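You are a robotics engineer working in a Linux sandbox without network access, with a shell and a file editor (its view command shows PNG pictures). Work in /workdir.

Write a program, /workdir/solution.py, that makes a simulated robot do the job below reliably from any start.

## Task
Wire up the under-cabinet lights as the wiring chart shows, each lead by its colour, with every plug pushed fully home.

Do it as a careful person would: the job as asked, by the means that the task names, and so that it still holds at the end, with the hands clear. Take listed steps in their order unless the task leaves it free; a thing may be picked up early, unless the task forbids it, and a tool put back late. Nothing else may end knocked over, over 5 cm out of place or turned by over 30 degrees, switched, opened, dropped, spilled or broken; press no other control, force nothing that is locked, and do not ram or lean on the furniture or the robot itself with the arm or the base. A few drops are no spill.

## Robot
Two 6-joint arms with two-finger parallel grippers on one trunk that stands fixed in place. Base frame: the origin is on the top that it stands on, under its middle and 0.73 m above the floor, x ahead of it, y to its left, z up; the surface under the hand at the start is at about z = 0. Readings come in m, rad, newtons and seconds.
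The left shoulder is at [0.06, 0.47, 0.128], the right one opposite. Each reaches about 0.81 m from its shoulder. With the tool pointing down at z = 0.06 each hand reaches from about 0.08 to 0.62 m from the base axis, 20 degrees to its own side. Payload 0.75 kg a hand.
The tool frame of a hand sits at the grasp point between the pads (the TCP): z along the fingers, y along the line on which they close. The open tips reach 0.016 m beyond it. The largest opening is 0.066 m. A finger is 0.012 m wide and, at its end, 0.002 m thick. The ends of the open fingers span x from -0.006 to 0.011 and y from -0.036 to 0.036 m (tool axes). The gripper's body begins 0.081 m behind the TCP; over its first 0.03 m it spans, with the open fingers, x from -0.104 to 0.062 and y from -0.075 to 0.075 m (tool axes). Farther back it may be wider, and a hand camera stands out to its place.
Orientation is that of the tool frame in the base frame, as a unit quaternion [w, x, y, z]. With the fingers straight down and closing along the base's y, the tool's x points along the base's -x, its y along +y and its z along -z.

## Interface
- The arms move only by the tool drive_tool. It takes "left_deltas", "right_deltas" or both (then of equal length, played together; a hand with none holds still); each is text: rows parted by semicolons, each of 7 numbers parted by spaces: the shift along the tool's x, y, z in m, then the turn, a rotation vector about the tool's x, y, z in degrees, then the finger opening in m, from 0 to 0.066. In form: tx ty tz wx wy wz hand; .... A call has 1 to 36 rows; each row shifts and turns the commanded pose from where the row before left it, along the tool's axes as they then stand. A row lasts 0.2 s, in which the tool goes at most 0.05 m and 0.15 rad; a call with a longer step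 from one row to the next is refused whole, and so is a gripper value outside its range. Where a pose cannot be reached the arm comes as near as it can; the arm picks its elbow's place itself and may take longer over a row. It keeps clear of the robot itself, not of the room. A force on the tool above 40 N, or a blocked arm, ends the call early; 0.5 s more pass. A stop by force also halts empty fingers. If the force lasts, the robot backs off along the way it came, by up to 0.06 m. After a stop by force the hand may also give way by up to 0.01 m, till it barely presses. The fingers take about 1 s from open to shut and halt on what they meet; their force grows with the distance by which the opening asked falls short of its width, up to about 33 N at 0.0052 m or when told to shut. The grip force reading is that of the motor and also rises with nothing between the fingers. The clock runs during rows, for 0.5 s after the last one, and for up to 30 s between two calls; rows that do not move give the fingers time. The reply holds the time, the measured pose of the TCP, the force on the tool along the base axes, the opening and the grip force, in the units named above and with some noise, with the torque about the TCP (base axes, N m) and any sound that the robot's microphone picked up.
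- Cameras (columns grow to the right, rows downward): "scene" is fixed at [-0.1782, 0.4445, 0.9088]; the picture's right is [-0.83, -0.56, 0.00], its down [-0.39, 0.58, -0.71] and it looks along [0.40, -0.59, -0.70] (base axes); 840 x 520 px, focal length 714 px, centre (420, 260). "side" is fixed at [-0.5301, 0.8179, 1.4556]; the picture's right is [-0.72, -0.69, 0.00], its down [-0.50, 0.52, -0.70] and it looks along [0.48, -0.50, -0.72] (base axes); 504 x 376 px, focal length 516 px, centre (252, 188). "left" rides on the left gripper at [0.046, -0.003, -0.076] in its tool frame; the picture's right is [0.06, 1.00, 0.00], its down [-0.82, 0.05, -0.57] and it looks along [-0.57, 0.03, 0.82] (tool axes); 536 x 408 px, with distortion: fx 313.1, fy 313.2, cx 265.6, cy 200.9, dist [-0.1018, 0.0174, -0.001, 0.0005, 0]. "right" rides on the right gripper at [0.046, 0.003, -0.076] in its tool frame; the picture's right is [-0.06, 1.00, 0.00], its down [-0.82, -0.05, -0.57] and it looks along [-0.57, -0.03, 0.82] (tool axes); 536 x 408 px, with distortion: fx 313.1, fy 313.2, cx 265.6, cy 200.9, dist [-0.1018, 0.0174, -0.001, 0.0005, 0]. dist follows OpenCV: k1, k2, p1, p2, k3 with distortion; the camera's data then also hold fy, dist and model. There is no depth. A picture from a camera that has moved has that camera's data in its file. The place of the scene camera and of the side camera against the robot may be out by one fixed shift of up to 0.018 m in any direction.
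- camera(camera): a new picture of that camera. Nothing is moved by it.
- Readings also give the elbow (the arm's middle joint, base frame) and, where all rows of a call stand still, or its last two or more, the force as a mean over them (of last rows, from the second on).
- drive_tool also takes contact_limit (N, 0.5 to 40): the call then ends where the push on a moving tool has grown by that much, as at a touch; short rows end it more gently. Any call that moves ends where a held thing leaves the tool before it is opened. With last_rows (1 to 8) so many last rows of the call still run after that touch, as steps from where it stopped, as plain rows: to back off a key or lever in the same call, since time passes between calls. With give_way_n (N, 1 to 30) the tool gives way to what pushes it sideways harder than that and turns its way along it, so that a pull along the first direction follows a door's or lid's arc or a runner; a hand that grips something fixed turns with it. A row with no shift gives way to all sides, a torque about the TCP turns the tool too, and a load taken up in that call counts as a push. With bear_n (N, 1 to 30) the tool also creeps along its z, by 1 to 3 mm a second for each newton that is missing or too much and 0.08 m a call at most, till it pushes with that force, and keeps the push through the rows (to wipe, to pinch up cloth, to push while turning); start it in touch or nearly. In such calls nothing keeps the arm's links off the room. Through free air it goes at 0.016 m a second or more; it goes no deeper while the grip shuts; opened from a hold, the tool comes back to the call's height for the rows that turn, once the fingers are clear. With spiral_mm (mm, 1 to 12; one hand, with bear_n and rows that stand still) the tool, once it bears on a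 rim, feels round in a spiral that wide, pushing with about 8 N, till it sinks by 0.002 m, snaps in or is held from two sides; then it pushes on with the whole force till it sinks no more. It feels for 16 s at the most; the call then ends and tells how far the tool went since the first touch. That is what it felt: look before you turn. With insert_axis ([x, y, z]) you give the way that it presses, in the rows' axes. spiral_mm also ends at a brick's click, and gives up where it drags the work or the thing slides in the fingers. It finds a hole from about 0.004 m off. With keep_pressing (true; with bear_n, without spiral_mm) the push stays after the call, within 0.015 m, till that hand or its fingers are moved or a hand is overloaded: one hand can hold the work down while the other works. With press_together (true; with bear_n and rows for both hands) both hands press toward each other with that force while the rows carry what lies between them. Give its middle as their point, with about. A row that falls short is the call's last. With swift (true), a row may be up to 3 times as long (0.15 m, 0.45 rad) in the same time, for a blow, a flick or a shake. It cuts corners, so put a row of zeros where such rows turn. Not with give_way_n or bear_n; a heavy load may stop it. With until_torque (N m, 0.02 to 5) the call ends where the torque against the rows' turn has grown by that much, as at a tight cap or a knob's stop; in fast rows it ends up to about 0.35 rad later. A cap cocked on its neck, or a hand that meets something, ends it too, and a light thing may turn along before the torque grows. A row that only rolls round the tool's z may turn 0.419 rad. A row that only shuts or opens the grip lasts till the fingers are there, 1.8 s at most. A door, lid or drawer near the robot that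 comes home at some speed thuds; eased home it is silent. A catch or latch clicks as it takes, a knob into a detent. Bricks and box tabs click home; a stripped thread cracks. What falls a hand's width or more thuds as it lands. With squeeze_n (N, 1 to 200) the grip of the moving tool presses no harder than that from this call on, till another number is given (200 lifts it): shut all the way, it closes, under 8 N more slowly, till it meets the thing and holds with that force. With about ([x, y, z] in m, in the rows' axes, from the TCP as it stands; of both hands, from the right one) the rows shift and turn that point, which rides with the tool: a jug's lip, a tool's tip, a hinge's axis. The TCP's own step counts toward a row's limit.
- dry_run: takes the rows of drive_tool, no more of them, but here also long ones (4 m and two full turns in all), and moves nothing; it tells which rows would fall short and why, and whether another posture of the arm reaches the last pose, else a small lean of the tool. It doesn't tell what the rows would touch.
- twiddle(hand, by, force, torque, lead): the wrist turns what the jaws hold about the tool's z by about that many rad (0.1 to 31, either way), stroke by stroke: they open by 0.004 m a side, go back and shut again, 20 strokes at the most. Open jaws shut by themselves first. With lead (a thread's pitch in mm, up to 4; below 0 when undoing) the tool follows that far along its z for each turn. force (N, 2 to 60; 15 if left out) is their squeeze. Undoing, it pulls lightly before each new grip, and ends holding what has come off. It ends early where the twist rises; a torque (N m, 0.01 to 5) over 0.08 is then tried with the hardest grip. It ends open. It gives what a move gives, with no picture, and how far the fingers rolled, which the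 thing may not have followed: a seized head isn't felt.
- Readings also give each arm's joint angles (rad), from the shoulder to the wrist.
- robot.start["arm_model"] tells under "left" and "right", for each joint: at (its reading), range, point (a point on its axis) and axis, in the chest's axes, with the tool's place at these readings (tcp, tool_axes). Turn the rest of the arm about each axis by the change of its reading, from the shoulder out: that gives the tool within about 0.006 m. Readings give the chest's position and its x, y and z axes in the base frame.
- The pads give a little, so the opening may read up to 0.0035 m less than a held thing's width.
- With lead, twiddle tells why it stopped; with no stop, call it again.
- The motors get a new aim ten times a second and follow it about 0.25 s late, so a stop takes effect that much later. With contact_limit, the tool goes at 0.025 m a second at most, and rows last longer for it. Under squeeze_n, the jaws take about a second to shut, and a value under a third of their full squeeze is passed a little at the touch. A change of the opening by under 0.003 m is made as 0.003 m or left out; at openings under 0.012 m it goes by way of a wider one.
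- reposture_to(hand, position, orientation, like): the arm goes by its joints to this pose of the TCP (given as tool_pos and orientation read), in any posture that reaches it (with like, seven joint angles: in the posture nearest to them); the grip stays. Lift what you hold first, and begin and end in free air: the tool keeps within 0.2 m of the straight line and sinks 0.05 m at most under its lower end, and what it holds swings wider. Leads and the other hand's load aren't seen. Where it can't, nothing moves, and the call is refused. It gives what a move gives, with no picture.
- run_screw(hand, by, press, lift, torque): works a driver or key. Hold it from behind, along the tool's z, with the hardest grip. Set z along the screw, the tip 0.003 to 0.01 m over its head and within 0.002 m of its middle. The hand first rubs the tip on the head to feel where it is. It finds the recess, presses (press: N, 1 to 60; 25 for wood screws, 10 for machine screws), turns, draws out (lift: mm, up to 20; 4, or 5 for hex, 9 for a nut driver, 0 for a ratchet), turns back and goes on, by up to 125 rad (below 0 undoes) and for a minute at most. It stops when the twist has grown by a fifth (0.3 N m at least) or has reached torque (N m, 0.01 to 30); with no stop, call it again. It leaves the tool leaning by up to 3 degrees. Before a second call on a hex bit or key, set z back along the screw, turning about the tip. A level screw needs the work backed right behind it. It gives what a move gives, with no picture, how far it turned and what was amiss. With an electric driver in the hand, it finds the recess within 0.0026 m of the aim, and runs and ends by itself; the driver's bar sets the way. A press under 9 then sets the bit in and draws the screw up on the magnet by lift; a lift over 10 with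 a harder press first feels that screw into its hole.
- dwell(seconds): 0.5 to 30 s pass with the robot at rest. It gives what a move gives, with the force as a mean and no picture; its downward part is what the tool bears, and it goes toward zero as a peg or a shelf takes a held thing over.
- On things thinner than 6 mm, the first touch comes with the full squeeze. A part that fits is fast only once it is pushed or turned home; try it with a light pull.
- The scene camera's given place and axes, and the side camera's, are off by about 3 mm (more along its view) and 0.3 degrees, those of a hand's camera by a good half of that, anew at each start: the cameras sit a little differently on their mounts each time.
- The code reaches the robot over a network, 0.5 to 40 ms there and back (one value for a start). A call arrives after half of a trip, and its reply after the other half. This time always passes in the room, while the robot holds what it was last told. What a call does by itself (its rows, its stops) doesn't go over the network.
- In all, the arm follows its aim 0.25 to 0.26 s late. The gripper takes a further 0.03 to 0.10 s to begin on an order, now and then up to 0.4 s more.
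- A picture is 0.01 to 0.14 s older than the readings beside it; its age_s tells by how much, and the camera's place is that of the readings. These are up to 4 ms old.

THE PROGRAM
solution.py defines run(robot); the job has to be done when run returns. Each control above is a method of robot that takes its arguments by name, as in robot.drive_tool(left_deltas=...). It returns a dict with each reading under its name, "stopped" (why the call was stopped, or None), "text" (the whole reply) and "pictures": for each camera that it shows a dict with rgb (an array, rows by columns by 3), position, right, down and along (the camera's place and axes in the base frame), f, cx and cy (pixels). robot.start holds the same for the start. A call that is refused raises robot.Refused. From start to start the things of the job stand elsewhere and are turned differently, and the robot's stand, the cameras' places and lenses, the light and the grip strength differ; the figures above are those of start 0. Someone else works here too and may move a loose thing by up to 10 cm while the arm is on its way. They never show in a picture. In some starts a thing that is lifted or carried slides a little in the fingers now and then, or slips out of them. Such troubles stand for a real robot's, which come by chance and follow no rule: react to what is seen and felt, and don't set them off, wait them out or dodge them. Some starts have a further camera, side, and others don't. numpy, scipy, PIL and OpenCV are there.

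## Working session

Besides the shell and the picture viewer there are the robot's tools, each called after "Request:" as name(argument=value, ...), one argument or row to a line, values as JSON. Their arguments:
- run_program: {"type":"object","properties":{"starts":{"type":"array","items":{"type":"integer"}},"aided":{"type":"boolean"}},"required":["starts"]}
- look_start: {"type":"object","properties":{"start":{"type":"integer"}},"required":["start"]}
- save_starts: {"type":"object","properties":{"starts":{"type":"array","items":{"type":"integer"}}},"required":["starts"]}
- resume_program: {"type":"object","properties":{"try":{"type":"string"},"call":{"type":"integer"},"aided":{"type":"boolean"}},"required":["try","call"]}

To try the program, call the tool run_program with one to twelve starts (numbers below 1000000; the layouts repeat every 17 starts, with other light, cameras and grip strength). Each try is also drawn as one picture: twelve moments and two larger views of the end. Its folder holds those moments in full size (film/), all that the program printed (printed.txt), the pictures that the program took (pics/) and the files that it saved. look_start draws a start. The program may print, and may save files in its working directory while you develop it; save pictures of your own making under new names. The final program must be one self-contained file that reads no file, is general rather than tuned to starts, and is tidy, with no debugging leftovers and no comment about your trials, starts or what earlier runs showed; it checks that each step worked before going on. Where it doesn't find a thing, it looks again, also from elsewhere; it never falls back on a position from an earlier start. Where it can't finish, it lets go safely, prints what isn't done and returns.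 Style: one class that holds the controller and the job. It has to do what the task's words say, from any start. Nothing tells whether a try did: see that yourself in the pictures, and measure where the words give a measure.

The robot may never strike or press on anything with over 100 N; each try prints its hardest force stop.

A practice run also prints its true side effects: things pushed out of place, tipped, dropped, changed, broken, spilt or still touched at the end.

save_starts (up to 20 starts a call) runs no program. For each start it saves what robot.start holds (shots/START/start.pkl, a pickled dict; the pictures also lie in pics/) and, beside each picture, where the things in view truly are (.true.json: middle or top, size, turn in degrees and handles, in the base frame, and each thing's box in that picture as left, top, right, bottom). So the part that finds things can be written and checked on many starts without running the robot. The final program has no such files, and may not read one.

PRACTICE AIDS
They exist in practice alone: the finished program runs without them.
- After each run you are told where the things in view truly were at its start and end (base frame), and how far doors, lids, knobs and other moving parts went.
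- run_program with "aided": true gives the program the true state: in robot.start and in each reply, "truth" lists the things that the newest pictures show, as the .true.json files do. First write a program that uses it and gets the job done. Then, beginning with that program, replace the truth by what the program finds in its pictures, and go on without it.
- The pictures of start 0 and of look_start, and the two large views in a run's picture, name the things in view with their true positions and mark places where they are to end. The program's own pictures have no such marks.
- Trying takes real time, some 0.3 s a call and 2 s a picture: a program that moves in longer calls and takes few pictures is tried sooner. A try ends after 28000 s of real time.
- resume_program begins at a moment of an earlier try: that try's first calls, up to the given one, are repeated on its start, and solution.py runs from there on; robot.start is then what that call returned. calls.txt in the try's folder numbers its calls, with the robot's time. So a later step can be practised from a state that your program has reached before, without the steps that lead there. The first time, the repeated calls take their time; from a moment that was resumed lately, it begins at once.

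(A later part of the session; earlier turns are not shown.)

```bash
cd /workdir && cat src/a_geom.py && cat dev/full.py
```

```text
"""Wire up the under-cabinet lights: five leads, ten plugs, each pushed fully home.

All places are kept in the rail's frame: x runs into the sockets from the devices' front
faces, y along the rail to the robot's left, z up from the table.  A plug's frame has its
origin in the middle of the plug's body and x toward the pin.
"""
from itertools import product
from types import SimpleNamespace as Record

import cv2
import numpy as np
from scipy import ndimage
from scipy.spatial.transform import Rotation

# The wiring chart: lead colour -> its two sockets, the left one first.
CHART = {
    "black": ("supply out", "dimmer in"),
    "white": ("dimmer out", "splitter in"),
    "red": ("splitter A", "range light"),
    "blue": ("splitter B", "sink light"),
    "yellow": ("splitter C", "pantry light"),
}
LEAD_FOR = {socket: colour for colour, sockets in CHART.items() for socket in sockets}
# The length of each lead, between the middles of its plugs.
LEAD_LENGTH = {"black": 0.258, "white": 0.258, "red": 0.382, "blue": 0.382, "yellow": 0.382}

# The rail and its devices: (low corner, high corner, edge radius, colour).
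WOOD, TABLE = (140, 110, 62), (125, 128, 132)
DARK, GREY, WHITE = (22, 22, 24), (95, 100, 110), (200, 200, 200)
RAIL_PARTS = [
    ((-0.0008, -0.3284, 0.0014), (0.0793, 0.3658, 0.0118), 0.0003, WOOD),
    ((0.0, 0.2347, 0.0118), (0.0605, 0.3496, 0.0481), 0.0046, DARK),
    ((0.0, 0.1419, 0.0118), (0.0556, 0.2221, 0.0472), 0.0046, GREY),
    ((0.0, -0.0424, 0.0118), (0.0509, 0.1226, 0.0461), 0.0046, DARK),
    ((0.0, -0.1273, 0.012), (0.0691, -0.0587, 0.0467), 0.0046, WHITE),
    ((0.0, -0.2193, 0.012), (0.0691, -0.1507, 0.0467), 0.0046, WHITE),
    ((0.0, -0.3113, 0.012), (0.0691, -0.2427, 0.0467), 0.0046, WHITE),
]
RAIL = Record(**{key: np.array(values, float)
                 for key, values in zip(("lo", "hi", "radius", "colour"), zip(*RAIL_PARTS))})
SOCKET_HEIGHT, HOLE_RADIUS, RING_RADIUS = 0.026, 0.00325, 0.004
SOCKETS = {name: np.array([0.0, y, SOCKET_HEIGHT]) for name, y in {
    "supply out": 0.277, "dimmer in": 0.202, "dimmer out": 0.162,
    "splitter in": 0.100, "splitter A": 0.060, "splitter B": 0.020, "splitter C": -0.020,
    "sink light": -0.093, "range light": -0.185, "pantry light": -0.277}.items()}

# A plug: a square body, the pin ahead of it and a conical strain relief behind it.
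HALF_LENGTH, HALF_WIDTH, PIN_LENGTH = 0.013, 0.006, 0.010
BODY = Record(lo=-np.array([[0.0134, 0.00595, 0.00595]]), hi=np.array([[0.0133, 0.00595, 0.00595]]),
              radius=np.array([0.0015]))
RELIEF = ((-0.013, 0.00445), (-0.023, 0.00297))
CREASE = np.array([(-0.0134, y, 0.0046) for y in np.linspace(-0.004, 0.004, 8)])
TIP = np.array([HALF_LENGTH + PIN_LENGTH, 0.0, 0.0])
PLUG_PARTS = [np.array([signs * (BODY.hi[0] - 0.0008 * (1 - axis))
                        for signs in product((1, -1), repeat=3) for axis in np.eye(3)])]
PLUG_PARTS += [np.array([(x, r * np.cos(a), r * np.sin(a)) for x, r in ends for a in np.arange(12) * np.pi / 6])
               for ends in (RELIEF, ((-0.023, 0.0018), (-0.038, 0.0018)), ((0.013, 0.0028), (0.023, 0.0028)))]
# The mix of R, G and B in which a lead stands out.
HUES = {"red": (1, -0.5, -0.5), "blue": (-1, 0, 1), "yellow": (0.5, 0.5, -1),
        "white": (0.1, 0.3, 0.6), "black": (-0.8, -0.5, 0.3)}
DARKNESS = (-0.34, -0.33, -0.33)

# The outline of a finger as the hand's camera sees it (tool axes, y from the pad outward).
FINGER = np.array([[0.0157, 0.0264, -0.027], [0.0085, 0.0027, 0.016], [0.0085, 0, 0.016], [-0.0012, 0, 0.016],
                   [-0.025, 0.006, -0.055], [-0.033, 0.008, -0.075], [-0.033, 0.09, -0.075],
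                   [0.0157, 0.09, -0.027]])
PAD_MIDDLE, FINGER_HEEL, FINGER_END = 0.0037, 0.0085, 0.016
OPEN, NARROW = 0.066, 0.024
JOINTS = [0, 1, 3, 4, 5, 6]
# How stiff the joints are, in N m per rad, and how far friction makes them trail their commands.
STIFFNESS = np.array([65.0, 265.0, 260.0, 60.0, 240.0, 45.0])
FRICTION = np.array([0.0035, 0.013, 0.0065, 0.0035, 0.0035, 0.0035])

# Boxes that the hand keeps clear of: the chart, the bench on the right, the plumbing parts on the left.
SURROUNDINGS = [((0.095, -0.4, 0.0), (0.3, 0.4, 0.18)), ((-0.22, -0.9, 0.0), (0.5, -0.362, 0.175)),
                ((-0.24, 0.435, 0.0), (-0.075, 1.0, 0.105)), ((-0.24, 0.44, 0.0), (0.3, 1.0, 0.06)),
                ((-0.24, 0.53, 0.0), (0.3, 1.0, 0.105))]


# ---------------------------------------------------------------- poses and kinematics

def pose(rotation=np.eye(3), place=(0, 0, 0)):
    matrix = np.eye(4)
    matrix[:3, :3], matrix[:3, 3] = rotation, place
    return matrix


def turn(axes, angles):
    return Rotation.from_euler(axes, angles, degrees=True).as_matrix()


def nearest_rotation(columns):
    left, _, right = np.linalg.svd(np.column_stack(columns))
    return left @ right


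def inv(matrix):
    return pose(matrix[:3, :3].T, -matrix[:3, :3].T @ matrix[:3, 3])


def twist(vector):
    return pose(cv2.Rodrigues(np.array(vector[3:6], float))[0], vector[:3])


def untwist(matrix):
    return np.r_[matrix[:3, 3], Rotation.from_matrix(matrix[:3, :3]).as_rotvec()]


def apply(matrix, points):
    return np.asarray(points) @ matrix[:3, :3].T + matrix[:3, 3]


def shifted(matrix, by):
    return pose(place=by) @ matrix


def swung(matrix, pivot, rotation):
    """A pose turned about a point by a rotation vector."""
    return twist(np.r_[pivot, rotation]) @ shifted(matrix, -pivot)


def unit(vectors):
    return vectors / (np.linalg.norm(vectors, axis=-1, keepdims=True) + 1e-12)


def heading(matrix):
    """Where a frame's x axis points on the table, in degrees."""
    return np.degrees(np.arctan2(matrix[1, 0], matrix[0, 0]))


def tool_pose(place, yaw=0.0, tilt=0.0):
    """Fingers down, leaning forward by tilt, the whole turned by yaw."""
    return pose(turn("ZY", [yaw, -tilt]) @ np.diag([-1.0, 1.0, -1.0]), place)


def make_chain(model, chest):
    points = np.array(model["point"])[JOINTS] + chest
    chain = Record(at=np.array(model["at"])[JOINTS], range=np.array(model["range"])[JOINTS],
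                   axes=unit(np.array(model["axis"])[JOINTS]), points=points,
                   tool=pose(nearest_rotation(model["tool_axes"]), np.array(model["tcp"]) + chest),
                   shoulder=points[1], wrist=points[4])
    chain.upper = np.linalg.norm(points[2] - points[1])
    chain.fore = np.linalg.norm(points[4] - points[2])
    chain.wrist_in_tool = apply(inv(chain.tool), chain.wrist)
    straight = forward(chain, chain.at * [1, 1, 1, 0, 0, 0])
    chain.roll_signs = np.sign([chain.axes[3] @ straight[:3, 2], chain.axes[5] @ chain.tool[:3, 2]])
    return chain


def forward(chain, joints):
    total = np.eye(4)
    for axis, point, angle in zip(chain.axes, chain.points, joints - chain.at):
        rotation = cv2.Rodrigues(axis * angle)[0]
        total = total @ pose(rotation, point - rotation @ point)
    return total @ chain.tool


def arm_angles(chain, wrist):
    """Azimuth, upper arm's fall and elbow's bend that put the wrist at that place."""
    offset = wrist - chain.shoulder
    span = np.linalg.norm(offset)
    bend = (span ** 2 - chain.upper ** 2 - chain.fore ** 2) / (2 * chain.upper * chain.fore)
    rise = (span ** 2 + chain.upper ** 2 - chain.fore ** 2) / (2 * chain.upper * span)
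    return np.array([np.arctan2(offset[1], offset[0]) * np.sign(chain.axes[0, 2]),
                     -np.arcsin(offset[2] / span) - np.arccos(np.clip(rise, -1, 1)),
                     np.arccos(np.clip(bend, -1, 1))])


def backward(chain, tool):
    """The joint angles for a tool pose, with the elbow up and the wrist bent down."""
    joints = ideal_backward(chain, tool)
    return 2 * joints - ideal_backward(chain, forward(chain, joints))


def ideal_backward(chain, tool):
    joints = np.zeros(6)
    joints[:3] = (chain.at[:3] + arm_angles(chain, apply(tool, chain.wrist_in_tool))
                  - arm_angles(chain, chain.wrist))
    rest = forward(chain, joints)[:3, :3].T @ tool[:3, :3]
    joints[3] = chain.roll_signs[0] * np.arctan2(rest[1, 2], rest[0, 2])
    joints[4] = np.arccos(np.clip(rest[2, 2], -1, 1))
    joints[5] = chain.roll_signs[1] * np.arctan2(rest[2, 1], -rest[2, 0])
    return joints


def jacobian(function, at, step=1e-5):
    value = function(at)
    return np.column_stack([(function(at + step * e) - value) / step for e in np.eye(len(at))])


def grasp(tilt, along, roll=0.0, clearance=0.001):
    """The hand's pose in a lying plug's frame, with the finger ends that far over the table."""
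    sin, cos = np.sin(np.radians(tilt)), np.cos(np.radians(tilt))
    height = clearance - HALF_WIDTH + FINGER_END * cos + FINGER_HEEL * sin + 0.009 * np.sin(np.radians(abs(roll)))
    return pose(turn("x", roll)) @ tool_pose((along + PAD_MIDDLE / cos - height * sin / cos, 0, height), 0, tilt)


def lying(x, y, yaw):
    return pose(turn("z", yaw), (x, y, HALF_WIDTH))


def upright(plug):
    """A plug's pose without its roll, which the fingers take out as they close."""
    return pose(turn("ZY", [heading(plug), -np.degrees(np.arcsin(plug[2, 0]))]), plug[:3, 3])


def seated(socket, depth=PIN_LENGTH):
    """A plug's pose with its pin that deep in a socket."""
    return pose(place=SOCKETS[socket] - TIP + [depth, 0, 0])


def in_loop(place, colour, margin):
    """Is a place on the table within that margin of where a lead hangs once it is plugged in?"""
    left, right = (SOCKETS[socket][1] for socket in CHART[colour])
    depth = 0.036 + np.sqrt((LEAD_LENGTH[colour] / 2 - 0.023) ** 2 - ((left - right) / 2) ** 2)
    return place[0] > -depth - margin and right - margin < place[1] < left + margin


def apart(a, b):
    return np.linalg.norm(a[:2, 3] - b[:2, 3])


def withdrawn(tool, by):
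    return tool @ pose(place=(0, 0, -by))


def hand_points(opening):
    """Points on the fingers and on the gripper's body."""
    fingers = [(x, side * (opening / 2 + y), FINGER_END - rise)
               for rise in np.arange(0, 0.06, 0.004) for side in (1, -1)
               for x in np.linspace(FINGER[3, 0] - 0.335 * rise, FINGER_HEEL + 0.17 * rise, 4)
               for y in np.linspace(0, min(0.0027 + 0.55 * rise, 0.028), 3)]
    bar = product(np.linspace(-0.03, 0.03, 4), np.linspace(-0.075, 0.075, 11), (-0.081, -0.111))
    spine = product(np.linspace(-0.11, 0.065, 11), (-0.025, 0, 0.025), (-0.081, -0.111))
    camera = product((0.035, 0.065), (-0.02, 0.02), (-0.068,))
    return np.array([*fingers, *bar, *spine, *camera])


HAND = hand_points(NARROW)


def plug_box(socket):
    return SOCKETS[socket] + [(-0.036, -HALF_WIDTH, -HALF_WIDTH), (0, HALF_WIDTH, HALF_WIDTH)]


def gap_to(tool, boxes):
    """How near the hand comes to the boxes."""
    low, high = np.moveaxis(np.array(boxes), 1, 0)
    points = apply(tool, HAND)[:, None]
    return np.maximum(low - points, points - high).max(2).min()

import functools, traceback
FITS=[]; VIEWS=open('views.pkl','wb')
_fit=fit
def fit(*a,**k):
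    r=_fit(*a,**k); FITS.append(r); del FITS[:-20]; return r
def mm(v): return '['+' '.join('%.1f'%(x*1e3) for x in v)+']'
def dg(v): return '['+' '.join('%.1f'%x for x in np.degrees(v))+']'
def ps(P): return '(%.0f,%.0f,%.0f)'%(P[0,3]*1e3,P[1,3]*1e3,heading(P))
def wrap(name,before=None,after=None):
    f=getattr(Wiring,name)
    @functools.wraps(f)
    def g(s,*a,**k):
        if before: before(s,*a,**k)
        try: o=f(s,*a,**k)
        except RuntimeError as e:
            if not hasattr(e,'said'): say(s.robot.n,'TROUBLE in',name,e); e.said=1
            raise
        if after: after(s,o,*a,**k)
        return o
    setattr(Wiring,name,g)
def a_look(s,v,arm):
    x=FITS[-1]; t=''
    if arm.held and arm.held.firm:
        h=FITS[-2]; t=' held %s %s sh %.2f sup %.0f'%(mm(h.state[:3]),dg(h.state[3:]),h.share,h.support)
        if getattr(s,'sock',None): t+=' tip '+mm(s.tip(arm,s.sock))+' ang '+dg(untwist(s.tool(arm)@arm.held.pose)[3:])
    say(s.robot.n,'  look',arm.name[0],int(v.located),'sh %.2f sup %.0f sur %.1f so %d'%(x.share,x.support,x.surprise,(x.rows[:,7]>10).sum()//2)+t)
    pickle.dump((s.robot.n,Record(pose=v.pose,mount=s.mount(arm),tool=s.tool(arm),base=s.base(arm.state),filled=set(s.filled),gap=arm.gap,arm=arm.name,held=arm.held and Record(**vars(arm.held)),sock=getattr(s,'sock',None))),VIEWS); VIEWS.flush()
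wrap('look',after=a_look)
def a_move(s,o,arm,*T,**k):
    say(s.robot.n,'  move',arm.name[0],o or '','to',mm(T[-1][:3,3]),'err',mm((s.tool(arm)-T[-1])[:3,3]),'F',arm.force,'gap %.4f'%arm.gap)
wrap('move',after=a_move)
def a_drive(s,o,arm,*a,**k):
    if getattr(s,'pushing',None): say(s.robot.n,'  push',o or '','tip',mm(s.tip(arm,s.sock)),'ang',dg(untwist(s.tool(arm)@arm.held.pose)[3:]),'cmd',mm((arm.command-arm.read)[:3,3]),'F',arm.force,'gap %.4f'%arm.gap)
wrap('drive',after=a_drive)
wrap('push',lambda s,*a:setattr(s,'pushing',1),lambda s,o,*a:(setattr(s,'pushing',0),say(s.robot.n,'PUSHED',a[1],a[1] in s.home)))
wrap('survey',after=lambda s,o:say(s.robot.n,'SURVEY',' '.join('%s%s%.2f'%(p.colour[:3],ps(p.pose),p.score) for p in sorted(s.loose,key=lambda p:p.colour))))
wrap('choose',after=lambda s,o:(setattr(s,'sock',None),say(s.robot.n,'CHOOSE',o[0].colour,ps(o[0].pose),o[1])))
def a_plan(s,w,plug,socket,arms):
    say(s.robot.n,'PLAN',plug.colour,ps(plug.pose),w.arm.name,'direct' if w.direct else ('aside ' if w.firm else 'rough ')+ps(w.target),'tilt %.0f'%np.degrees(np.arcsin(w.hold[0,2])),mm(w.hold[:3,3]),'cost %.1f'%w.cost,' '.join('%.0f/%.0f'%(100*a,100*b) for a,b in plug.clutter.values()))
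wrap('plan',after=a_plan)
def a_lying(s,m,arm,plug,*a):
    x=FITS[-1]; say(s.robot.n,'  lying',m is not None and ps(m),mm(x.state[:3]),dg(x.state[3:]),'sh %.2f sup %.0f'%(x.share,x.support))
wrap('measure_lying',after=a_lying)
wrap('check_socket',after=lambda s,o,arm,sock,v:say(s.robot.n,'DEPTH',sock,(lambda f:'%.1f sh %.2f sup %.0f'%(10+f.state[0]*1e3,f.share,f.support))(max(FITS[-3:],key=lambda f:f.support)),'home' if sock in s.home else 'SHORT' if sock in s.filled else 'EMPTY'))
wrap('enter',lambda s,arm,sock,*a:setattr(s,'sock',sock))
wrap('press_home',lambda s,sock:(setattr(s,'sock',sock),say(s.robot.n,'PRESS',sock)))
def dump(s):
    pickle.dump({k:v for k,v in vars(s).items() if k not in('robot','now')},open('state_%d.pkl'%s.robot.n,'wb'))
wrap('next_step',dump)
for n in ('wire_one','pick','look_closely'): wrap(n)
def run(robot):
    r=Logger(robot); t=time.process_time(); w=Wiring(r)
    try: w.run()
    except Exception: say(traceback.format_exc()); print(traceback.format_exc()[-200:])
    r.camera(camera='scene')
    say('END',len(w.home),len(w.filled),'calls',r.n,'clock',w.now['clock'],'cpu %.0f'%(time.process_time()-t))
```

```bash
cd /workdir && cat src/b_vision.py
```

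```text
# ---------------------------------------------------------------- pictures

def make_view(picture):
    rgb = picture["rgb"].astype(np.float32)
    return Record(rgb=rgb, hidden=np.zeros(rgb.shape[:2], np.float32),
                  focal=np.array([picture["f"], picture.get("fy", picture["f"])]),
                  centre=np.array([picture["cx"], picture["cy"]]),
                  dist=np.array(picture.get("dist", np.zeros(5)), float),
                  given=pose(nearest_rotation([picture[k] for k in ("right", "down", "along")]),
                             picture["position"]))


def project(view, points):
    """Pixels of points given in the camera's frame."""
    flat = np.clip(points[..., :2] / np.maximum(points[..., 2:], 1e-3), -1.6, 1.6)
    x, y = flat[..., 0], flat[..., 1]
    k1, k2, p1, p2, k3 = view.dist
    r = x * x + y * y
    gain = 1 + r * (k1 + r * (k2 + r * k3))
    bent = np.stack([x * gain + 2 * p1 * x * y + p2 * (r + 2 * x * x),
                     y * gain + p1 * (r + 2 * y * y) + 2 * p2 * x * y], -1)
    return bent * view.focal + view.centre


def sample(image, pixels):
    flat = pixels.reshape(-1, 2).astype(np.float32)
    padded = np.concatenate([flat, np.zeros((1024 - len(flat) % 1024, 2), np.float32)])
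    values = cv2.remap(image, padded.reshape(-1, 1024, 2), None, cv2.INTER_LINEAR,
                       borderMode=cv2.BORDER_REPLICATE)
    return values.reshape((-1,) + image.shape[2:])[:len(flat)].reshape(pixels.shape[:-1] + image.shape[2:])


def visible(view, pixels):
    size = np.array(view.hidden.shape[::-1])
    return ((pixels > 1) & (pixels < size - 2)).all(-1) & (sample(view.hidden, pixels) < 0.5)


def disc(radius):
    return cv2.getStructuringElement(cv2.MORPH_ELLIPSE, (2 * radius + 1, 2 * radius + 1))


def finger_mask(view, mount, opening, margin):
    mask = np.zeros(view.hidden.shape, np.uint8)
    for side in (1, -1):
        corners = (FINGER + [0, opening / 2, 0]) * [1, side, 1]
        outline = np.linspace(corners, np.roll(corners, -1, 0), 8, axis=1).reshape(-1, 3)
        cv2.fillPoly(mask, [project(view, apply(inv(mount), outline)).round().astype(np.int32)], 1)
    return cv2.dilate(mask, disc(margin)).astype(np.float32)


def first_hit(solid, eye, points):
    """Which of the solid's boxes the rays through the points meet first; -1 for none."""
    rays = points - eye
    rays = np.where(np.abs(rays) < 1e-9, 1e-9, rays)[:, None]
    near, far = (solid.lo - eye) / rays, (solid.hi - eye) / rays
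    enter, leave = np.minimum(near, far).max(2), np.maximum(near, far).min(2)
    depth = np.where((enter < leave) & (enter > 0), enter, np.inf)
    return np.where(np.isfinite(depth.min(1)), depth.argmin(1), -1)


def contour(solid, eye, step):
    """Points on the outlines of rounded boxes, with their tangents, normals and box numbers."""
    found = []
    for part, (lo, hi, radius) in enumerate(zip(solid.lo, solid.hi, solid.radius)):
        middle, half = (lo + hi) / 2, (hi - lo) / 2
        for axis in range(3):
            tangent = np.eye(3)[axis]
            count = int(2 * (half[axis] - 0.7 * radius - 0.001) / step) + 1
            along = (np.arange(count) - (count - 1) / 2) * step
            for signs in ((1, 1), (1, -1), (-1, 1), (-1, -1)):
                outward = np.roll((0,) + signs, axis)
                if (outward * (eye - middle) > half).sum() != 1:
                    continue
                points = middle + outward * (half - radius) + along[:, None] * tangent
                normals = unit(np.cross(tangent, points - eye))
                normals *= np.sign(normals @ outward)[:, None]
                found.append(np.column_stack([points + radius * normals, np.tile(tangent, (count, 1)),
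                                              normals, np.full(count, part)]))
    found = np.concatenate(found)
    return found[:, :3], found[:, 3:6], found[:, 6:9], found[:, 9].astype(int)


def parabola_peak(before, at, after):
    return np.clip(0.5 * (before - after) / np.minimum(before - 2 * at + after, -1e-9), -1, 1)


def match_edges(view, seen, points, tangents, normals, hues, reach, weight):
    """Look along each normal for the fall of its hue.

    Gives rows of (point, pixel found, direction in the picture, weight); the weight is zero
    where an edge that should be in view was not found."""
    local = apply(seen, points)
    pixels = project(view, local)
    along = project(view, apply(seen, points + 1e-3 * tangents)) - pixels
    usable = (np.linalg.norm(along, axis=1) > 0.25) & (local[:, 2] > 0.04)
    along = unit(along)
    across = along[:, ::-1] * [-1, 1]
    outward = project(view, apply(seen, points + 1e-3 * normals)) - pixels
    across *= np.sign((across * outward).sum(1))[:, None]
    steps = np.arange(-reach - 3, reach + 3.1, 0.5)
    lines = pixels[:, None] + across[:, None] * steps[:, None]
    usable &= visible(view, lines[:, 2:-2:2]).all(1)
    colours = sum(sample(view.rgb, lines + side * along[:, None]) for side in (-1.5, 0, 1.5)) / 3
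    profile = (colours * hues[:, None]).sum(2)
    fall = -2 * ndimage.gaussian_filter1d(profile, 1.5, axis=1, order=1)[:, 5:-5]
    steps = steps[5:-5]
    row = np.arange(len(points))
    best = (fall * (1 - 0.4 * (steps / reach) ** 2))[:, 1:-1].argmax(1) + 1
    before, at, after = (fall[row, best + k] for k in (-1, 0, 1))
    good = (at > 2.5) & (at >= 0.97 * np.maximum(before, after))
    offsets = steps[best] + 0.5 * parabola_peak(before, at, after)
    weights = weight * good * np.clip(at / 15, 0, 1)
    return np.column_stack([points, pixels + offsets[:, None] * across, across, weights])[usable]


def correlate(patch, weight, model):
    """The normalised correlation with the model over the unhidden part, at each offset."""
    def total(image, kernel):
        return cv2.matchTemplate(image, kernel, cv2.TM_CCORR)

    patch, model, ones = weight * (patch - patch.mean()), model - model.mean(), np.ones_like(model)
    count = total(weight, ones) + 1e-3
    a, b = total(patch, ones), total(weight, model)
    spreads = (total(patch * patch, ones) - a * a / count) * (total(weight, model * model) - b * b / count)
    score = (total(patch, model) - a * b / count) / np.sqrt(np.maximum(spreads, 1.0))
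    return score, count / model.size


def match_socket(view, seen, centre, reach):
    """The pixel of an empty socket's middle, or None."""
    pixel = project(view, apply(seen, centre))
    per_mm = project(view, apply(seen, centre + 1e-3 * np.eye(3)[1:])) - pixel
    coarsest = np.linalg.svd(per_mm)[1][1]
    if coarsest < 0.55 or np.abs(pixel - view.centre).max() > view.centre[0]:
        return None
    cell, half = 0.00025, 22
    slack = int(reach / coarsest * 1e-3 / cell) + 3
    y, z = np.meshgrid(*[np.arange(-half - slack, half + slack + 1) * cell] * 2)
    pixels = project(view, apply(seen, centre + np.stack([0 * y, y, z], -1)))
    radius = np.hypot(y, z)[slack:-slack, slack:-slack]
    face = RAIL.colour[first_hit(RAIL, centre - [0.1, 0, 0], centre[None])[0]].mean()
    model = np.where(radius < HOLE_RADIUS, 8, np.where(radius < RING_RADIUS, 140, face))
    blur = 0.8e-3 / cell / np.linalg.norm(per_mm, axis=1)[::-1]
    model = ndimage.gaussian_filter(model.astype(np.float32), blur, mode="nearest")
    score, shown = correlate(sample(view.rgb, pixels).mean(2), visible(view, pixels).astype(np.float32), model)
    score[shown < 0.35] = 0
    row, column = np.add(np.unravel_index(score[1:-1, 1:-1].argmax(), (2 * slack - 1,) * 2), 1)
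    if score[row, column] < 0.8 or score[row - 1:row + 2, column - 1:column + 2].min() <= 0:
        return None
    offset = np.array([0, column - slack + parabola_peak(*score[row, column - 1:column + 2]),
                       row - slack + parabola_peak(*score[row - 1:row + 2, column])]) * cell
    return project(view, apply(seen, centre + offset))


def match_rail(view, seen, reach, empty):
    """Matches for the outlines of the rail and its devices, and for the empty sockets."""
    eye = inv(seen)[:3, 3]
    points, tangents, normals, parts = contour(RAIL, eye, 0.005)
    behind = first_hit(RAIL, eye, points + 0.002 * normals)
    contrast = RAIL.colour[parts] - np.vstack([RAIL.colour, TABLE])[behind]
    keep = ((first_hit(RAIL, eye, points - 0.001 * normals) == parts)
            & (first_hit(RAIL, eye, points + 0.004 * normals) == behind)
            & (np.linalg.norm(contrast, axis=1) > 50)
            & ~((behind < 0) & (RAIL.colour[parts, 2] > 90)))
    rows = [match_edges(view, seen, points[keep], tangents[keep], normals[keep],
                        unit(contrast[keep]), min(reach, 8), 0.8 if reach < 8 else 0.05)]
    for name in empty:
        pixel = match_socket(view, seen, SOCKETS[name], reach + 1)
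        if pixel is not None:
            rows.append([np.r_[SOCKETS[name], pixel, direction, 15.0] for direction in np.eye(2)])
    return np.concatenate(rows)


def match_plug(view, seen, reach, colour):
    """Matches for the outline of a plug's body and strain relief, and for the top of its rear face."""
    eye = inv(seen)[:3, 3]
    points, tangents, normals, _ = contour(BODY, eye, 0.0012)
    relief = plug_outlines(view, seen)[1]
    pixels = project(view, apply(seen, points))
    keep = np.array([cv2.pointPolygonTest(relief, tuple(p), True) < -2 for p in pixels])
    parts = [(points[keep], tangents[keep], normals[keep])]
    (x0, r0), (x1, r1) = RELIEF
    share = np.linspace(0.1, 0.9, 7)[:, None]
    for side in (1, -1):
        normal = side * unit(np.cross([1, 0, 0], eye))
        points = (x0 + share * (x1 - x0)) * np.array([1, 0, 0]) + (r0 + share * (r1 - r0)) * normal
        points = points[first_hit(BODY, eye, points + 0.001 * normal) < 0]
        tangent = unit(np.array([x1 - x0, 0, 0]) + (r1 - r0) * normal)
        parts.append((points, np.tile(tangent, (len(points), 1)), np.tile(normal, (len(points), 1))))
    points, tangents, normals = (np.concatenate(column) for column in zip(*parts))
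    rows = match_edges(view, seen, points, tangents, normals, np.tile(HUES[colour], (len(points), 1)), reach, 2.0)
    if unit(eye - CREASE[0])[0] > -0.3:
        return rows
    tangents, normals, hues = np.tile([[(0, 1, 0)], [(0, 0, -1)], [(0.6, 0.6, 0.6)]], (1, len(CREASE), 1))
    return np.concatenate([rows, match_edges(view, seen, CREASE, tangents, normals, hues, reach, 2.0)])


def match_fingers(view, seen, reach, opening):
    """Matches for the edges of both fingers near their ends."""
    parts = []
    for first, last, normal, share in ((1, 0, (1, 0, 0), np.linspace(0.03, 0.6, 16)),
                                       (2, 3, (0, -1, 0), np.linspace(0.15, 0.85, 6)),
                                       (3, 4, (0, -1, 0), np.linspace(0.03, 0.55, 14))):
        edge = FINGER[last] - FINGER[first]
        points = FINGER[first] + [0, opening / 2, 0] + share[:, None] * edge
        parts += [np.stack(np.broadcast_arrays(points, unit(edge), normal)) * [1, side, 1] for side in (1, -1)]
    points, tangents, normals = np.concatenate(parts, axis=1)
    return match_edges(view, seen, points, tangents, normals, np.tile(DARKNESS, (len(points), 1)), reach, 1.0)


def plug_outlines(view, seen):
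    """The convex outlines in the picture of a plug's body, strain relief, cable end and pin."""
    return [cv2.convexHull(project(view, apply(seen, part)).astype(np.float32)) for part in PLUG_PARTS]


def hide_plug(view, seen, margin):
    mask = np.zeros(view.hidden.shape, np.uint8)
    for outline in plug_outlines(view, seen):
        cv2.fillConvexPoly(mask, outline.round().astype(np.int32), 1)
    view.hidden = np.maximum(view.hidden, cv2.dilate(mask, disc(margin)))


def fit(view, model, mean, covariance, matcher, reaches, start=None):
    """Fit a state to a picture, against its prior.

    model(state) is the thing's pose in the camera's frame, and matcher(pose, reach) gives
    the matches near that pose."""
    precision = np.linalg.inv(covariance)
    state = np.array(mean if start is None else start, float)
    for reach in reaches:
        seen = model(state)
        rows = matcher(seen, reach)
        points, pixels, directions, weights = rows[:, :3], rows[:, 3:5], rows[:, 5:7], rows[:, 7]

        def misses(at):
            return ((project(view, apply(at, points)) - pixels) * directions).sum(1)

        slope = (jacobian(lambda v: misses(seen @ twist(v)), np.zeros(6))
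                 @ jacobian(lambda s: untwist(inv(seen) @ model(s)), state))
        for scale in (reach / 2, reach / 4, reach / 6, reach / 8):
            miss = misses(model(state))
            weighted = slope.T * weights / (1 + (miss / max(scale, 0.6)) ** 2)
            information = weighted @ slope + precision
            state = state - np.linalg.solve(information, weighted @ miss + precision @ (state - mean))
    agree = (np.abs(misses(model(state))) < 1.0) & (weights > 0)
    return Record(state=state, covariance=np.linalg.inv(information), rows=rows, agree=agree,
                  share=agree.sum() / max(len(rows), 1), support=weights[agree].sum(),
                  surprise=np.sqrt((state - mean) @ precision @ (state - mean)))


def fit_plug(view, seen, colour, spread, reaches, starts=(np.zeros(6),)):
    """Fit a plug near the pose at which the camera should see it: the best fit from any of the starts."""
    fits = [fit(view, lambda state: seen @ twist(state), np.zeros(6), np.diag(spread ** 2),
                lambda at, reach: match_plug(view, at, reach, colour), reaches, start) for start in starts]
    return max(fits, key=lambda each: each.support - each.surprise ** 2)


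def state_for(model, seen, mean, covariance):
    """The likeliest state that gives a pose."""
    state = mean
    for _ in range(3):
        slope = jacobian(lambda s: untwist(inv(seen) @ model(s)), state)
        miss = untwist(inv(seen) @ model(state)) + slope @ (mean - state)
        state = mean - covariance @ slope.T @ np.linalg.solve(slope @ covariance @ slope.T + 1e-8 * np.eye(6), miss)
    return state


def rail_likeness(view, candidates, blur):
    """How well the picture's colours agree with the rail at each of the candidate poses."""
    seen = candidates[len(candidates) // 2]
    ys = np.arange(-0.36, 0.40, 0.008)
    section = ([(x, 0.0) for x in (-0.02, -0.01, 0.02, 0.05)] + [(0.0, z) for z in (0.005, 0.015, 0.035)]
               + [(x, 0.044) for x in (0.008, 0.02, 0.035)])
    points = np.array([(x, y, z) for x, z in section for y in ys])
    parts = first_hit(RAIL, inv(seen)[:3, 3], points)
    local = apply(seen, points)
    keep = ((parts >= 0) | (points[:, 0] < 0)) & (np.abs(local[:, :2]).max(1) < 1.1 * local[:, 2])
    keep = np.random.default_rng(0).permutation(np.flatnonzero(keep))[:400]
    mix = np.array([[0.33, 2.5], [0.33, 0.0], [0.33, -2.5]], np.float32)
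    expected = np.vstack([RAIL.colour, TABLE])[parts[keep]] @ mix
    image = cv2.GaussianBlur(view.rgb, (0, 0), blur) @ mix
    scores = []
    for batch in np.array_split(candidates, len(candidates) // 2000 + 1):
        pixels = project(view, points[keep] @ batch[:, :3, :3].transpose(0, 2, 1) + batch[:, None, :3, 3])
        weight = visible(view, pixels)[..., None]
        count = weight.sum(1, keepdims=True) + 1e-6
        a, b = ((v - (v * weight).sum(1, keepdims=True) / count) * weight
                for v in (sample(image, pixels), expected))
        score = (a * b).sum((1, 2)) / np.sqrt((a * a).sum((1, 2)) * (b * b).sum((1, 2)) + 1e-6)
        scores.append(score * np.minimum(count[:, 0, 0] / (0.5 * len(keep) + 1), 1))
    return np.concatenate(scores)


def search_rail(view, candidates_at, middle, span, counts, blur):
    """A coarse-to-fine grid search for the rail over three numbers."""
    span = np.array(span, float)
    for _ in range(3):
        axes = [m + np.linspace(-s, s, n) for m, s, n in zip(middle, span, counts)]
        grid = np.stack(np.meshgrid(*axes), -1).reshape(-1, 3)
        scores = rail_likeness(view, candidates_at(grid), blur)
        middle = grid[scores.argmax()]
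        span, counts, blur = 3 * span / (np.array(counts) - 1), (7, 7, 7), max(blur / 2, 1)
    return candidates_at(middle[None])[0], scores.max()


def poses(rotations, places):
    matrices = np.tile(np.eye(4), (len(rotations), 1, 1))
    matrices[:, :3, :3], matrices[:, :3, 3] = rotations, places
    return matrices


def find_rail_on_table(view):
    """The rail's pose in the base frame, roughly, from a fixed camera."""
    def candidates_at(grid):
        return inv(view.given) @ poses(turn("z", grid[:, 2:]), grid * [1, 1, 0])

    seen, score = search_rail(view, candidates_at, (0.45, 0.0, 0.0), (0.24, 0.42, 20), (33, 43, 11), 4)
    return view.given @ seen, score


def aim_at_rail(view, seen, span):
    """The rail's pose in a hand's camera, allowing for an error in the camera's aim."""
    def candidates_at(grid):
        return poses(Rotation.from_rotvec(grid, degrees=True).as_matrix(), 0) @ seen

    return search_rail(view, candidates_at, (0, 0, 0), (span,) * 3, (15, 15, 9), 3)
```

```bash
cd /workdir && cat src/b_wtable.py && cat dev/logger.py && cat src/z_run.py && cat lib.py
```

```text
# ---------------------------------------------------------------- the table seen from above

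CELL = 0.001
CORNER = np.array([-0.45, -0.42])
GRID = np.stack(np.meshgrid(CORNER[0] + CELL * np.arange(450), CORNER[1] + CELL * np.arange(920),
                            [HALF_WIDTH], indexing="ij"), -1)[:, :, 0]
# Places along a plug's body for the fingers, the best first.
PLACES = (-0.002, -0.005, 0.001, -0.008, 0.004)
NO_CLUTTER = dict.fromkeys(PLACES, (0, 0))
STRIDE = 0.004
RAIL_SHADOW = np.interp(GRID[..., 0], (-0.016, -0.004), (0, 0.25))


def cells(points):
    """Table points as (column, row) of the map."""
    return ((np.asarray(points)[..., :2] - CORNER) / CELL)[..., ::-1]


def table_map(view):
    """For each cell of the table: is it in view, which lead lies there, is it bare."""
    local = apply(inv(view.pose), GRID)
    pixels = project(view, local)
    eye = view.pose[:3, 3]
    distance = np.linalg.norm(GRID - eye, axis=-1)
    shown = visible(view, pixels) & (np.abs(local[..., :2]).max(-1) < 1.1 * local[..., 2]) & (distance < 2.2 * eye[2])
    rgb = sample(view.rgb, pixels)
    usual = np.median(rgb[shown], axis=0) if shown.any() else np.array(TABLE, np.float32)
    ratio = rgb / usual
    plain = (shown & (np.ptp(ratio, axis=-1) < 0.12) & (np.abs(np.log(ratio.mean(-1) + 0.01)) < 0.3))[..., None]
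    weighted = cv2.blur(np.dstack([ratio * plain, plain]).astype(np.float32), (51, 51))
    ratio /= (weighted[..., :3] + 0.02) / (weighted[..., 3:] + 0.02)
    red, green, blue = np.moveaxis(ratio, -1, 0)
    most, least = ratio.max(-1), ratio.min(-1)
    leads = {"red": ((red - np.maximum(green, blue)) / (most + 0.3) - 0.12) / 0.2,
             "blue": ((blue - np.maximum(red, green - 0.1)) / (most + 0.3) - 0.1) / 0.16,
             "yellow": ((np.minimum(red, green) - blue) / (most + 0.3) - 0.12) / 0.2,
             "white": (least - 1.1) / 0.2,
             "black": np.minimum((0.65 - RAIL_SHADOW - most) / 0.22, (0.22 - most + least) / 0.1)}
    leads = {colour: (np.clip(share, 0, 1) * shown).astype(np.float32) for colour, share in leads.items()}
    bare = shown & (sum(leads.values()) < 0.4) & (most - least < 0.2)
    taken = np.minimum(sum(leads.values()) - leads["black"] * np.clip((most - 0.3) / 0.12, 0, 1), 1)
    return Record(shown=shown, leads=leads, bare=bare, taken=taken.astype(np.float32), eye=eye,
                  distance=np.where(shown, distance, np.inf))


def blank_map():
    blank = np.zeros(GRID.shape[:2], np.float32)
    return Record(leads={colour: blank.copy() for colour in CHART}, taken=blank + 0.03, distance=blank + np.inf)


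def merge(known, table):
    """Enter into the known map what a new one shows from nearer."""
    nearer = table.distance < known.distance
    for old, new in [(known.taken, table.taken), (known.distance, table.distance),
                     *((known.leads[colour], table.leads[colour]) for colour in CHART)]:
        old[nearer] = new[nearer]


def cover(layer, frame, xs, ys):
    """The mean of a layer of the map over a rectangle in a frame."""
    points = np.stack(np.meshgrid(np.linspace(*xs, 18), np.linspace(*ys, 12), [0.0]), -1).reshape(-1, 3)
    return sample(layer, cells(apply(frame, points))).mean()


def plug_shadow(plug, eye, origin, size, parts=3):
    """A plug's shape on the map, in a square of cells, as seen from the eye."""
    shape = np.zeros((size, size), np.uint8)
    for part in PLUG_PARTS[:parts]:
        points = apply(plug, part)
        flat = eye + (points - eye) * (eye[2] - HALF_WIDTH) / (eye[2] - points[:, 2:])
        outline = cv2.convexHull((cells(flat) - origin).astype(np.float32))
        cv2.fillConvexPoly(shape, (8 * outline).round().astype(np.int32), 1, shift=3)
    return shape


def axis_line(plug, first, last, origin, size):
    """A stretch of a plug's axis on the map, as weights that add up to one."""
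    line = np.zeros((size, size), np.float32)
    ends = (cells(apply(plug, [(first, 0, 0), (last, 0, 0)])) - origin).round().astype(int)
    cv2.line(line, *map(tuple, ends.tolist()), 1.0)
    return line / line.sum()


def find_plugs(table, colour):
    """Loose plugs of a colour on the map, as records of pose and score."""
    half, slack, found = 48, 7, []
    others = sum(layer for name, layer in table.leads.items() if name != colour)
    known = table.shown * (1 - 0.7 * np.minimum(others, 1))
    cable = np.maximum(cv2.dilate(table.leads[colour], disc(2)), 0.4 * (1 - known))
    share, known, cable, shown, bare = (np.pad(layer, half + slack).astype(np.float32)
                                        for layer in (table.leads[colour], known, cable, table.shown, table.bare))
    blobs = cv2.GaussianBlur(table.leads[colour], (0, 0), 4) - 0.7 * cv2.GaussianBlur(table.leads[colour], (0, 0), 14)
    for _ in range(8):
        row, column = np.unravel_index(blobs.argmax(), blobs.shape)
        if blobs[row, column] < 0.3:
            break
        window = np.s_[row:row + 2 * (half + slack) + 1, column:column + 2 * (half + slack) + 1]
        frame = (column - half, row - half), 2 * half + 1

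        def attempt(yaw):
            plug = lying(*GRID[row, column, :2], yaw)
            shape = plug_shadow(plug, table.eye, *frame)
            around = cv2.dilate(shape, disc(6))
            way = axis_line(plug, -0.034, -0.021, *frame) - axis_line(plug, 0.023, 0.036, *frame)
            inside, near, area, direction = (
                cv2.matchTemplate(layer[window], np.float32(part), cv2.TM_CCORR)
                for layer, part in ((share, shape), (share, around), (known, shape), (cable, way)))
            overlap = inside / (0.7 * area + 0.3 * shape.sum() + near - inside)
            _, score, _, at = cv2.minMaxLoc(overlap + 0.2 * (direction - 1))
            return score, yaw, at, shape, around

        best = max(map(attempt, range(-180, 180, 15)), key=lambda entry: entry[0])
        score, yaw, (right, down), shape, around = max(map(attempt, best[1] + np.arange(-9, 10, 3)),
                                                       key=lambda entry: entry[0])
        square = np.s_[row + down:row + down + len(shape), column + right:column + right + len(shape)]
        plug = lying(*(GRID[row, column, :2] + CELL * np.array([down - slack, right - slack])), yaw)
        cv2.circle(blobs, (int(column), int(row)), 9, 0, -1)
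        in_view = shown[square][around > shape].mean()
        if score > 0.4 and in_view > 0.6 and bare[square][around > shape].mean() > 0.3 * in_view:
            found.append(Record(colour=colour, pose=plug, score=score * min(in_view + 0.1, 1),
                                clutter=clutter(table, plug, colour)))
        if score > 0.4:
            share[square] *= 1 - shape
            for along in (-0.012, 0.012):
                cv2.circle(blobs, cells(apply(plug, [along, 0, 0])).round().astype(int), 9, 0, -1)
    return found


def clutter(table, plug, colour):
    """For each place along a plug, how much lies beside it and across it where the fingers would close."""
    own = plug_shadow(plug, table.eye, (0, 0), GRID.shape[1], parts=2)[:len(GRID)]
    others = table.taken * (1 - cv2.dilate(own, disc(2)))
    foreign = np.maximum(table.taken - table.leads[colour], 0)
    return {along: (max(cover(others, plug, (along - 0.009, along + 0.008), (side * 0.007, side * 0.016))
                        for side in (1, -1)),
                    cover(foreign, plug, (along - 0.014, along + 0.008), (-0.006, 0.006))) for along in PLACES}


def trace_cable(layer, plug, length):
    """Frames along a plug's cable, a stride apart and facing the plug, as far as the map shows it."""
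    layer = cv2.GaussianBlur(layer, (0, 0), 1)
    bends = np.radians(np.arange(-40, 41, 5))
    point, angle = apply(plug, [-TIP[0], 0, 0])[:2], np.radians(heading(plug)) + np.pi
    frames, unseen = [], 0
    while TIP[0] + STRIDE * len(frames) < length and unseen < 6:
        rays = np.column_stack([np.cos(angle + bends), np.sin(angle + bends)])
        scores = sample(layer, cells(point + STRIDE * np.arange(1, 4)[:, None, None] * rays)).mean(0) - 0.2 * bends ** 2
        best = scores.argmax() if scores.max() > 0.2 else len(bends) // 2
        unseen = 0 if scores.max() > 0.2 else unseen + 1
        point, angle = point + STRIDE * rays[best], angle + bends[best]
        frames.append(lying(*point, np.degrees(angle) - 180))
    return frames[:len(frames) - unseen]


def best_plugs(plugs, wanted):
    """The likeliest sightings, one for each place and no more of a colour than are wanted."""
    kept = []
    for plug in sorted(plugs, key=lambda plug: -plug.score):
        same = [other for other in kept if other.colour == plug.colour]
        if (plug.score > 0.45 and len(same) < wanted[plug.colour]
                and all(apart(other.pose, plug.pose) > 0.018 for other in same)):
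            kept.append(plug)
    return kept


import pickle, time
np.set_printoptions(precision=4, suppress=True, linewidth=170)
LOG = open('log.txt', 'w')
def say(*a):
    print(*a, file=LOG, flush=True)
class Logger:
    def __init__(s, robot):
        s.r = robot; s.start = robot.start; s.Refused = robot.Refused; s.f = open('calls.pkl', 'wb'); s.n = 0; s.truth = robot.start.get('truth')
        pickle.dump(('start', {}, robot.start), s.f)
    def __getattr__(s, name):
        def call(**k):
            o = getattr(s.r, name)(**k); s.n += 1
            pickle.dump((name, k, o), s.f); s.f.flush()
            if o.get('truth'): s.truth = o['truth']
            extra = [l for l in o['text'].split('\n') if not l.startswith(('left_', 'right_', 'chest', 'clock', 'left joints allow', 'right joints allow', 'stops so far'))]
            if name != 'camera' and (extra or o['stopped']): say('   call', s.n, name, {a: b for a, b in k.items() if 'deltas' not in a}, o['stopped'], extra)
            return o
        return call


def run(robot):
    Wiring(robot).run()
# dev: loads the program's sources as a module namespace
import pickle,time,sys,glob,os
exec(compile(''.join(open(_f).read() for _f in sorted(glob.glob('/workdir/src/[a-y]_*.py'))),'/workdir/solution.py','exec'))
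np.set_printoptions(precision=4,suppress=True,linewidth=170)
def draw(view,res=None,scale=2,label=None,rot=True):
    im=cv2.resize(np.ascontiguousarray(view.rgb[:,:,::-1]).astype(np.uint8),None,fx=scale,fy=scale,interpolation=cv2.INTER_CUBIC)
    for r in ([] if res is None else res if isinstance(res,list) else [res]):
        for row,a in zip(r.rows,r.agree):
            p=tuple(((row[3:5]+.5)*scale-.5).round().astype(int)); cv2.circle(im,p,4 if row[7]>10 else 1,(0,255,0) if a else (0,0,255),1)
    if rot: im=np.ascontiguousarray(im[::-1,::-1])
    if label is not None: cv2.putText(im,str(label),(5,20),0,.6,(0,255,255),2)
    return im
def sheet(ims,name='v/s.png',cols=3):
    h=max(i.shape[0] for i in ims); w=max(i.shape[1] for i in ims); cols=min(cols,len(ims))
    S=np.zeros(((len(ims)+cols-1)//cols*h,cols*w,3),np.uint8)
    for k,i in enumerate(ims): S[k//cols*h:k//cols*h+i.shape[0],k%cols*w:k%cols*w+i.shape[1]]=i
    cv2.imwrite(name,S)
def calls(run):
    f=open(glob.glob(f'/workdir/runs/{run}'+('' if run.endswith('/') else '*'))[0]+'/calls.pkl','rb'); L=[]
    while True:
        try: L.append(pickle.load(f))
        except EOFError: return L
def pic(L,i,scale=1,crop=None):
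    c,p=list(L[i][2]['pictures'].items())[0]; im=p['rgb'][:,:,::-1]
    if c in('left','right'): im=im[::-1,::-1]
    if crop: im=im[crop[1]:crop[3],crop[0]:crop[2]]
    im=cv2.resize(np.ascontiguousarray(im),None,fx=scale,fy=scale,interpolation=cv2.INTER_CUBIC if scale>1 else cv2.INTER_AREA)
    cv2.putText(im,str(i),(5,20),0,.6,(0,255,255),2); return im
def replay_views(run):
    """views with poses, by running the program's look() on the logged calls"""
    L=calls(run); rb=Record(start=L[0][2]); w=Wiring(rb); w.find_rail(); V={}
    for i,e in enumerate(L):
        if 'right_tool_pos' in e[2]:
            w.now=e[2]
            for a in w.arms.values(): w.take_readings(a)
        if e[0]=='camera' and e[1]['camera'] in w.arms:
            rb.camera=lambda camera:e[2]; V[i]=w.look(w.arms[e[1]['camera']])
    return L,w,V
def views(run):
    f=open(glob.glob(f'/workdir/runs/{run}'+('' if run.endswith('/') else '*'))[0]+'/views.pkl','rb'); V={}
    while True:
        try: n,v=pickle.load(f); V[n]=v
        except EOFError: return V
def full_view(L,V,i):
    v=make_view(L[i][2]['pictures'][V[i].arm]); v.pose=V[i].pose; return v
```

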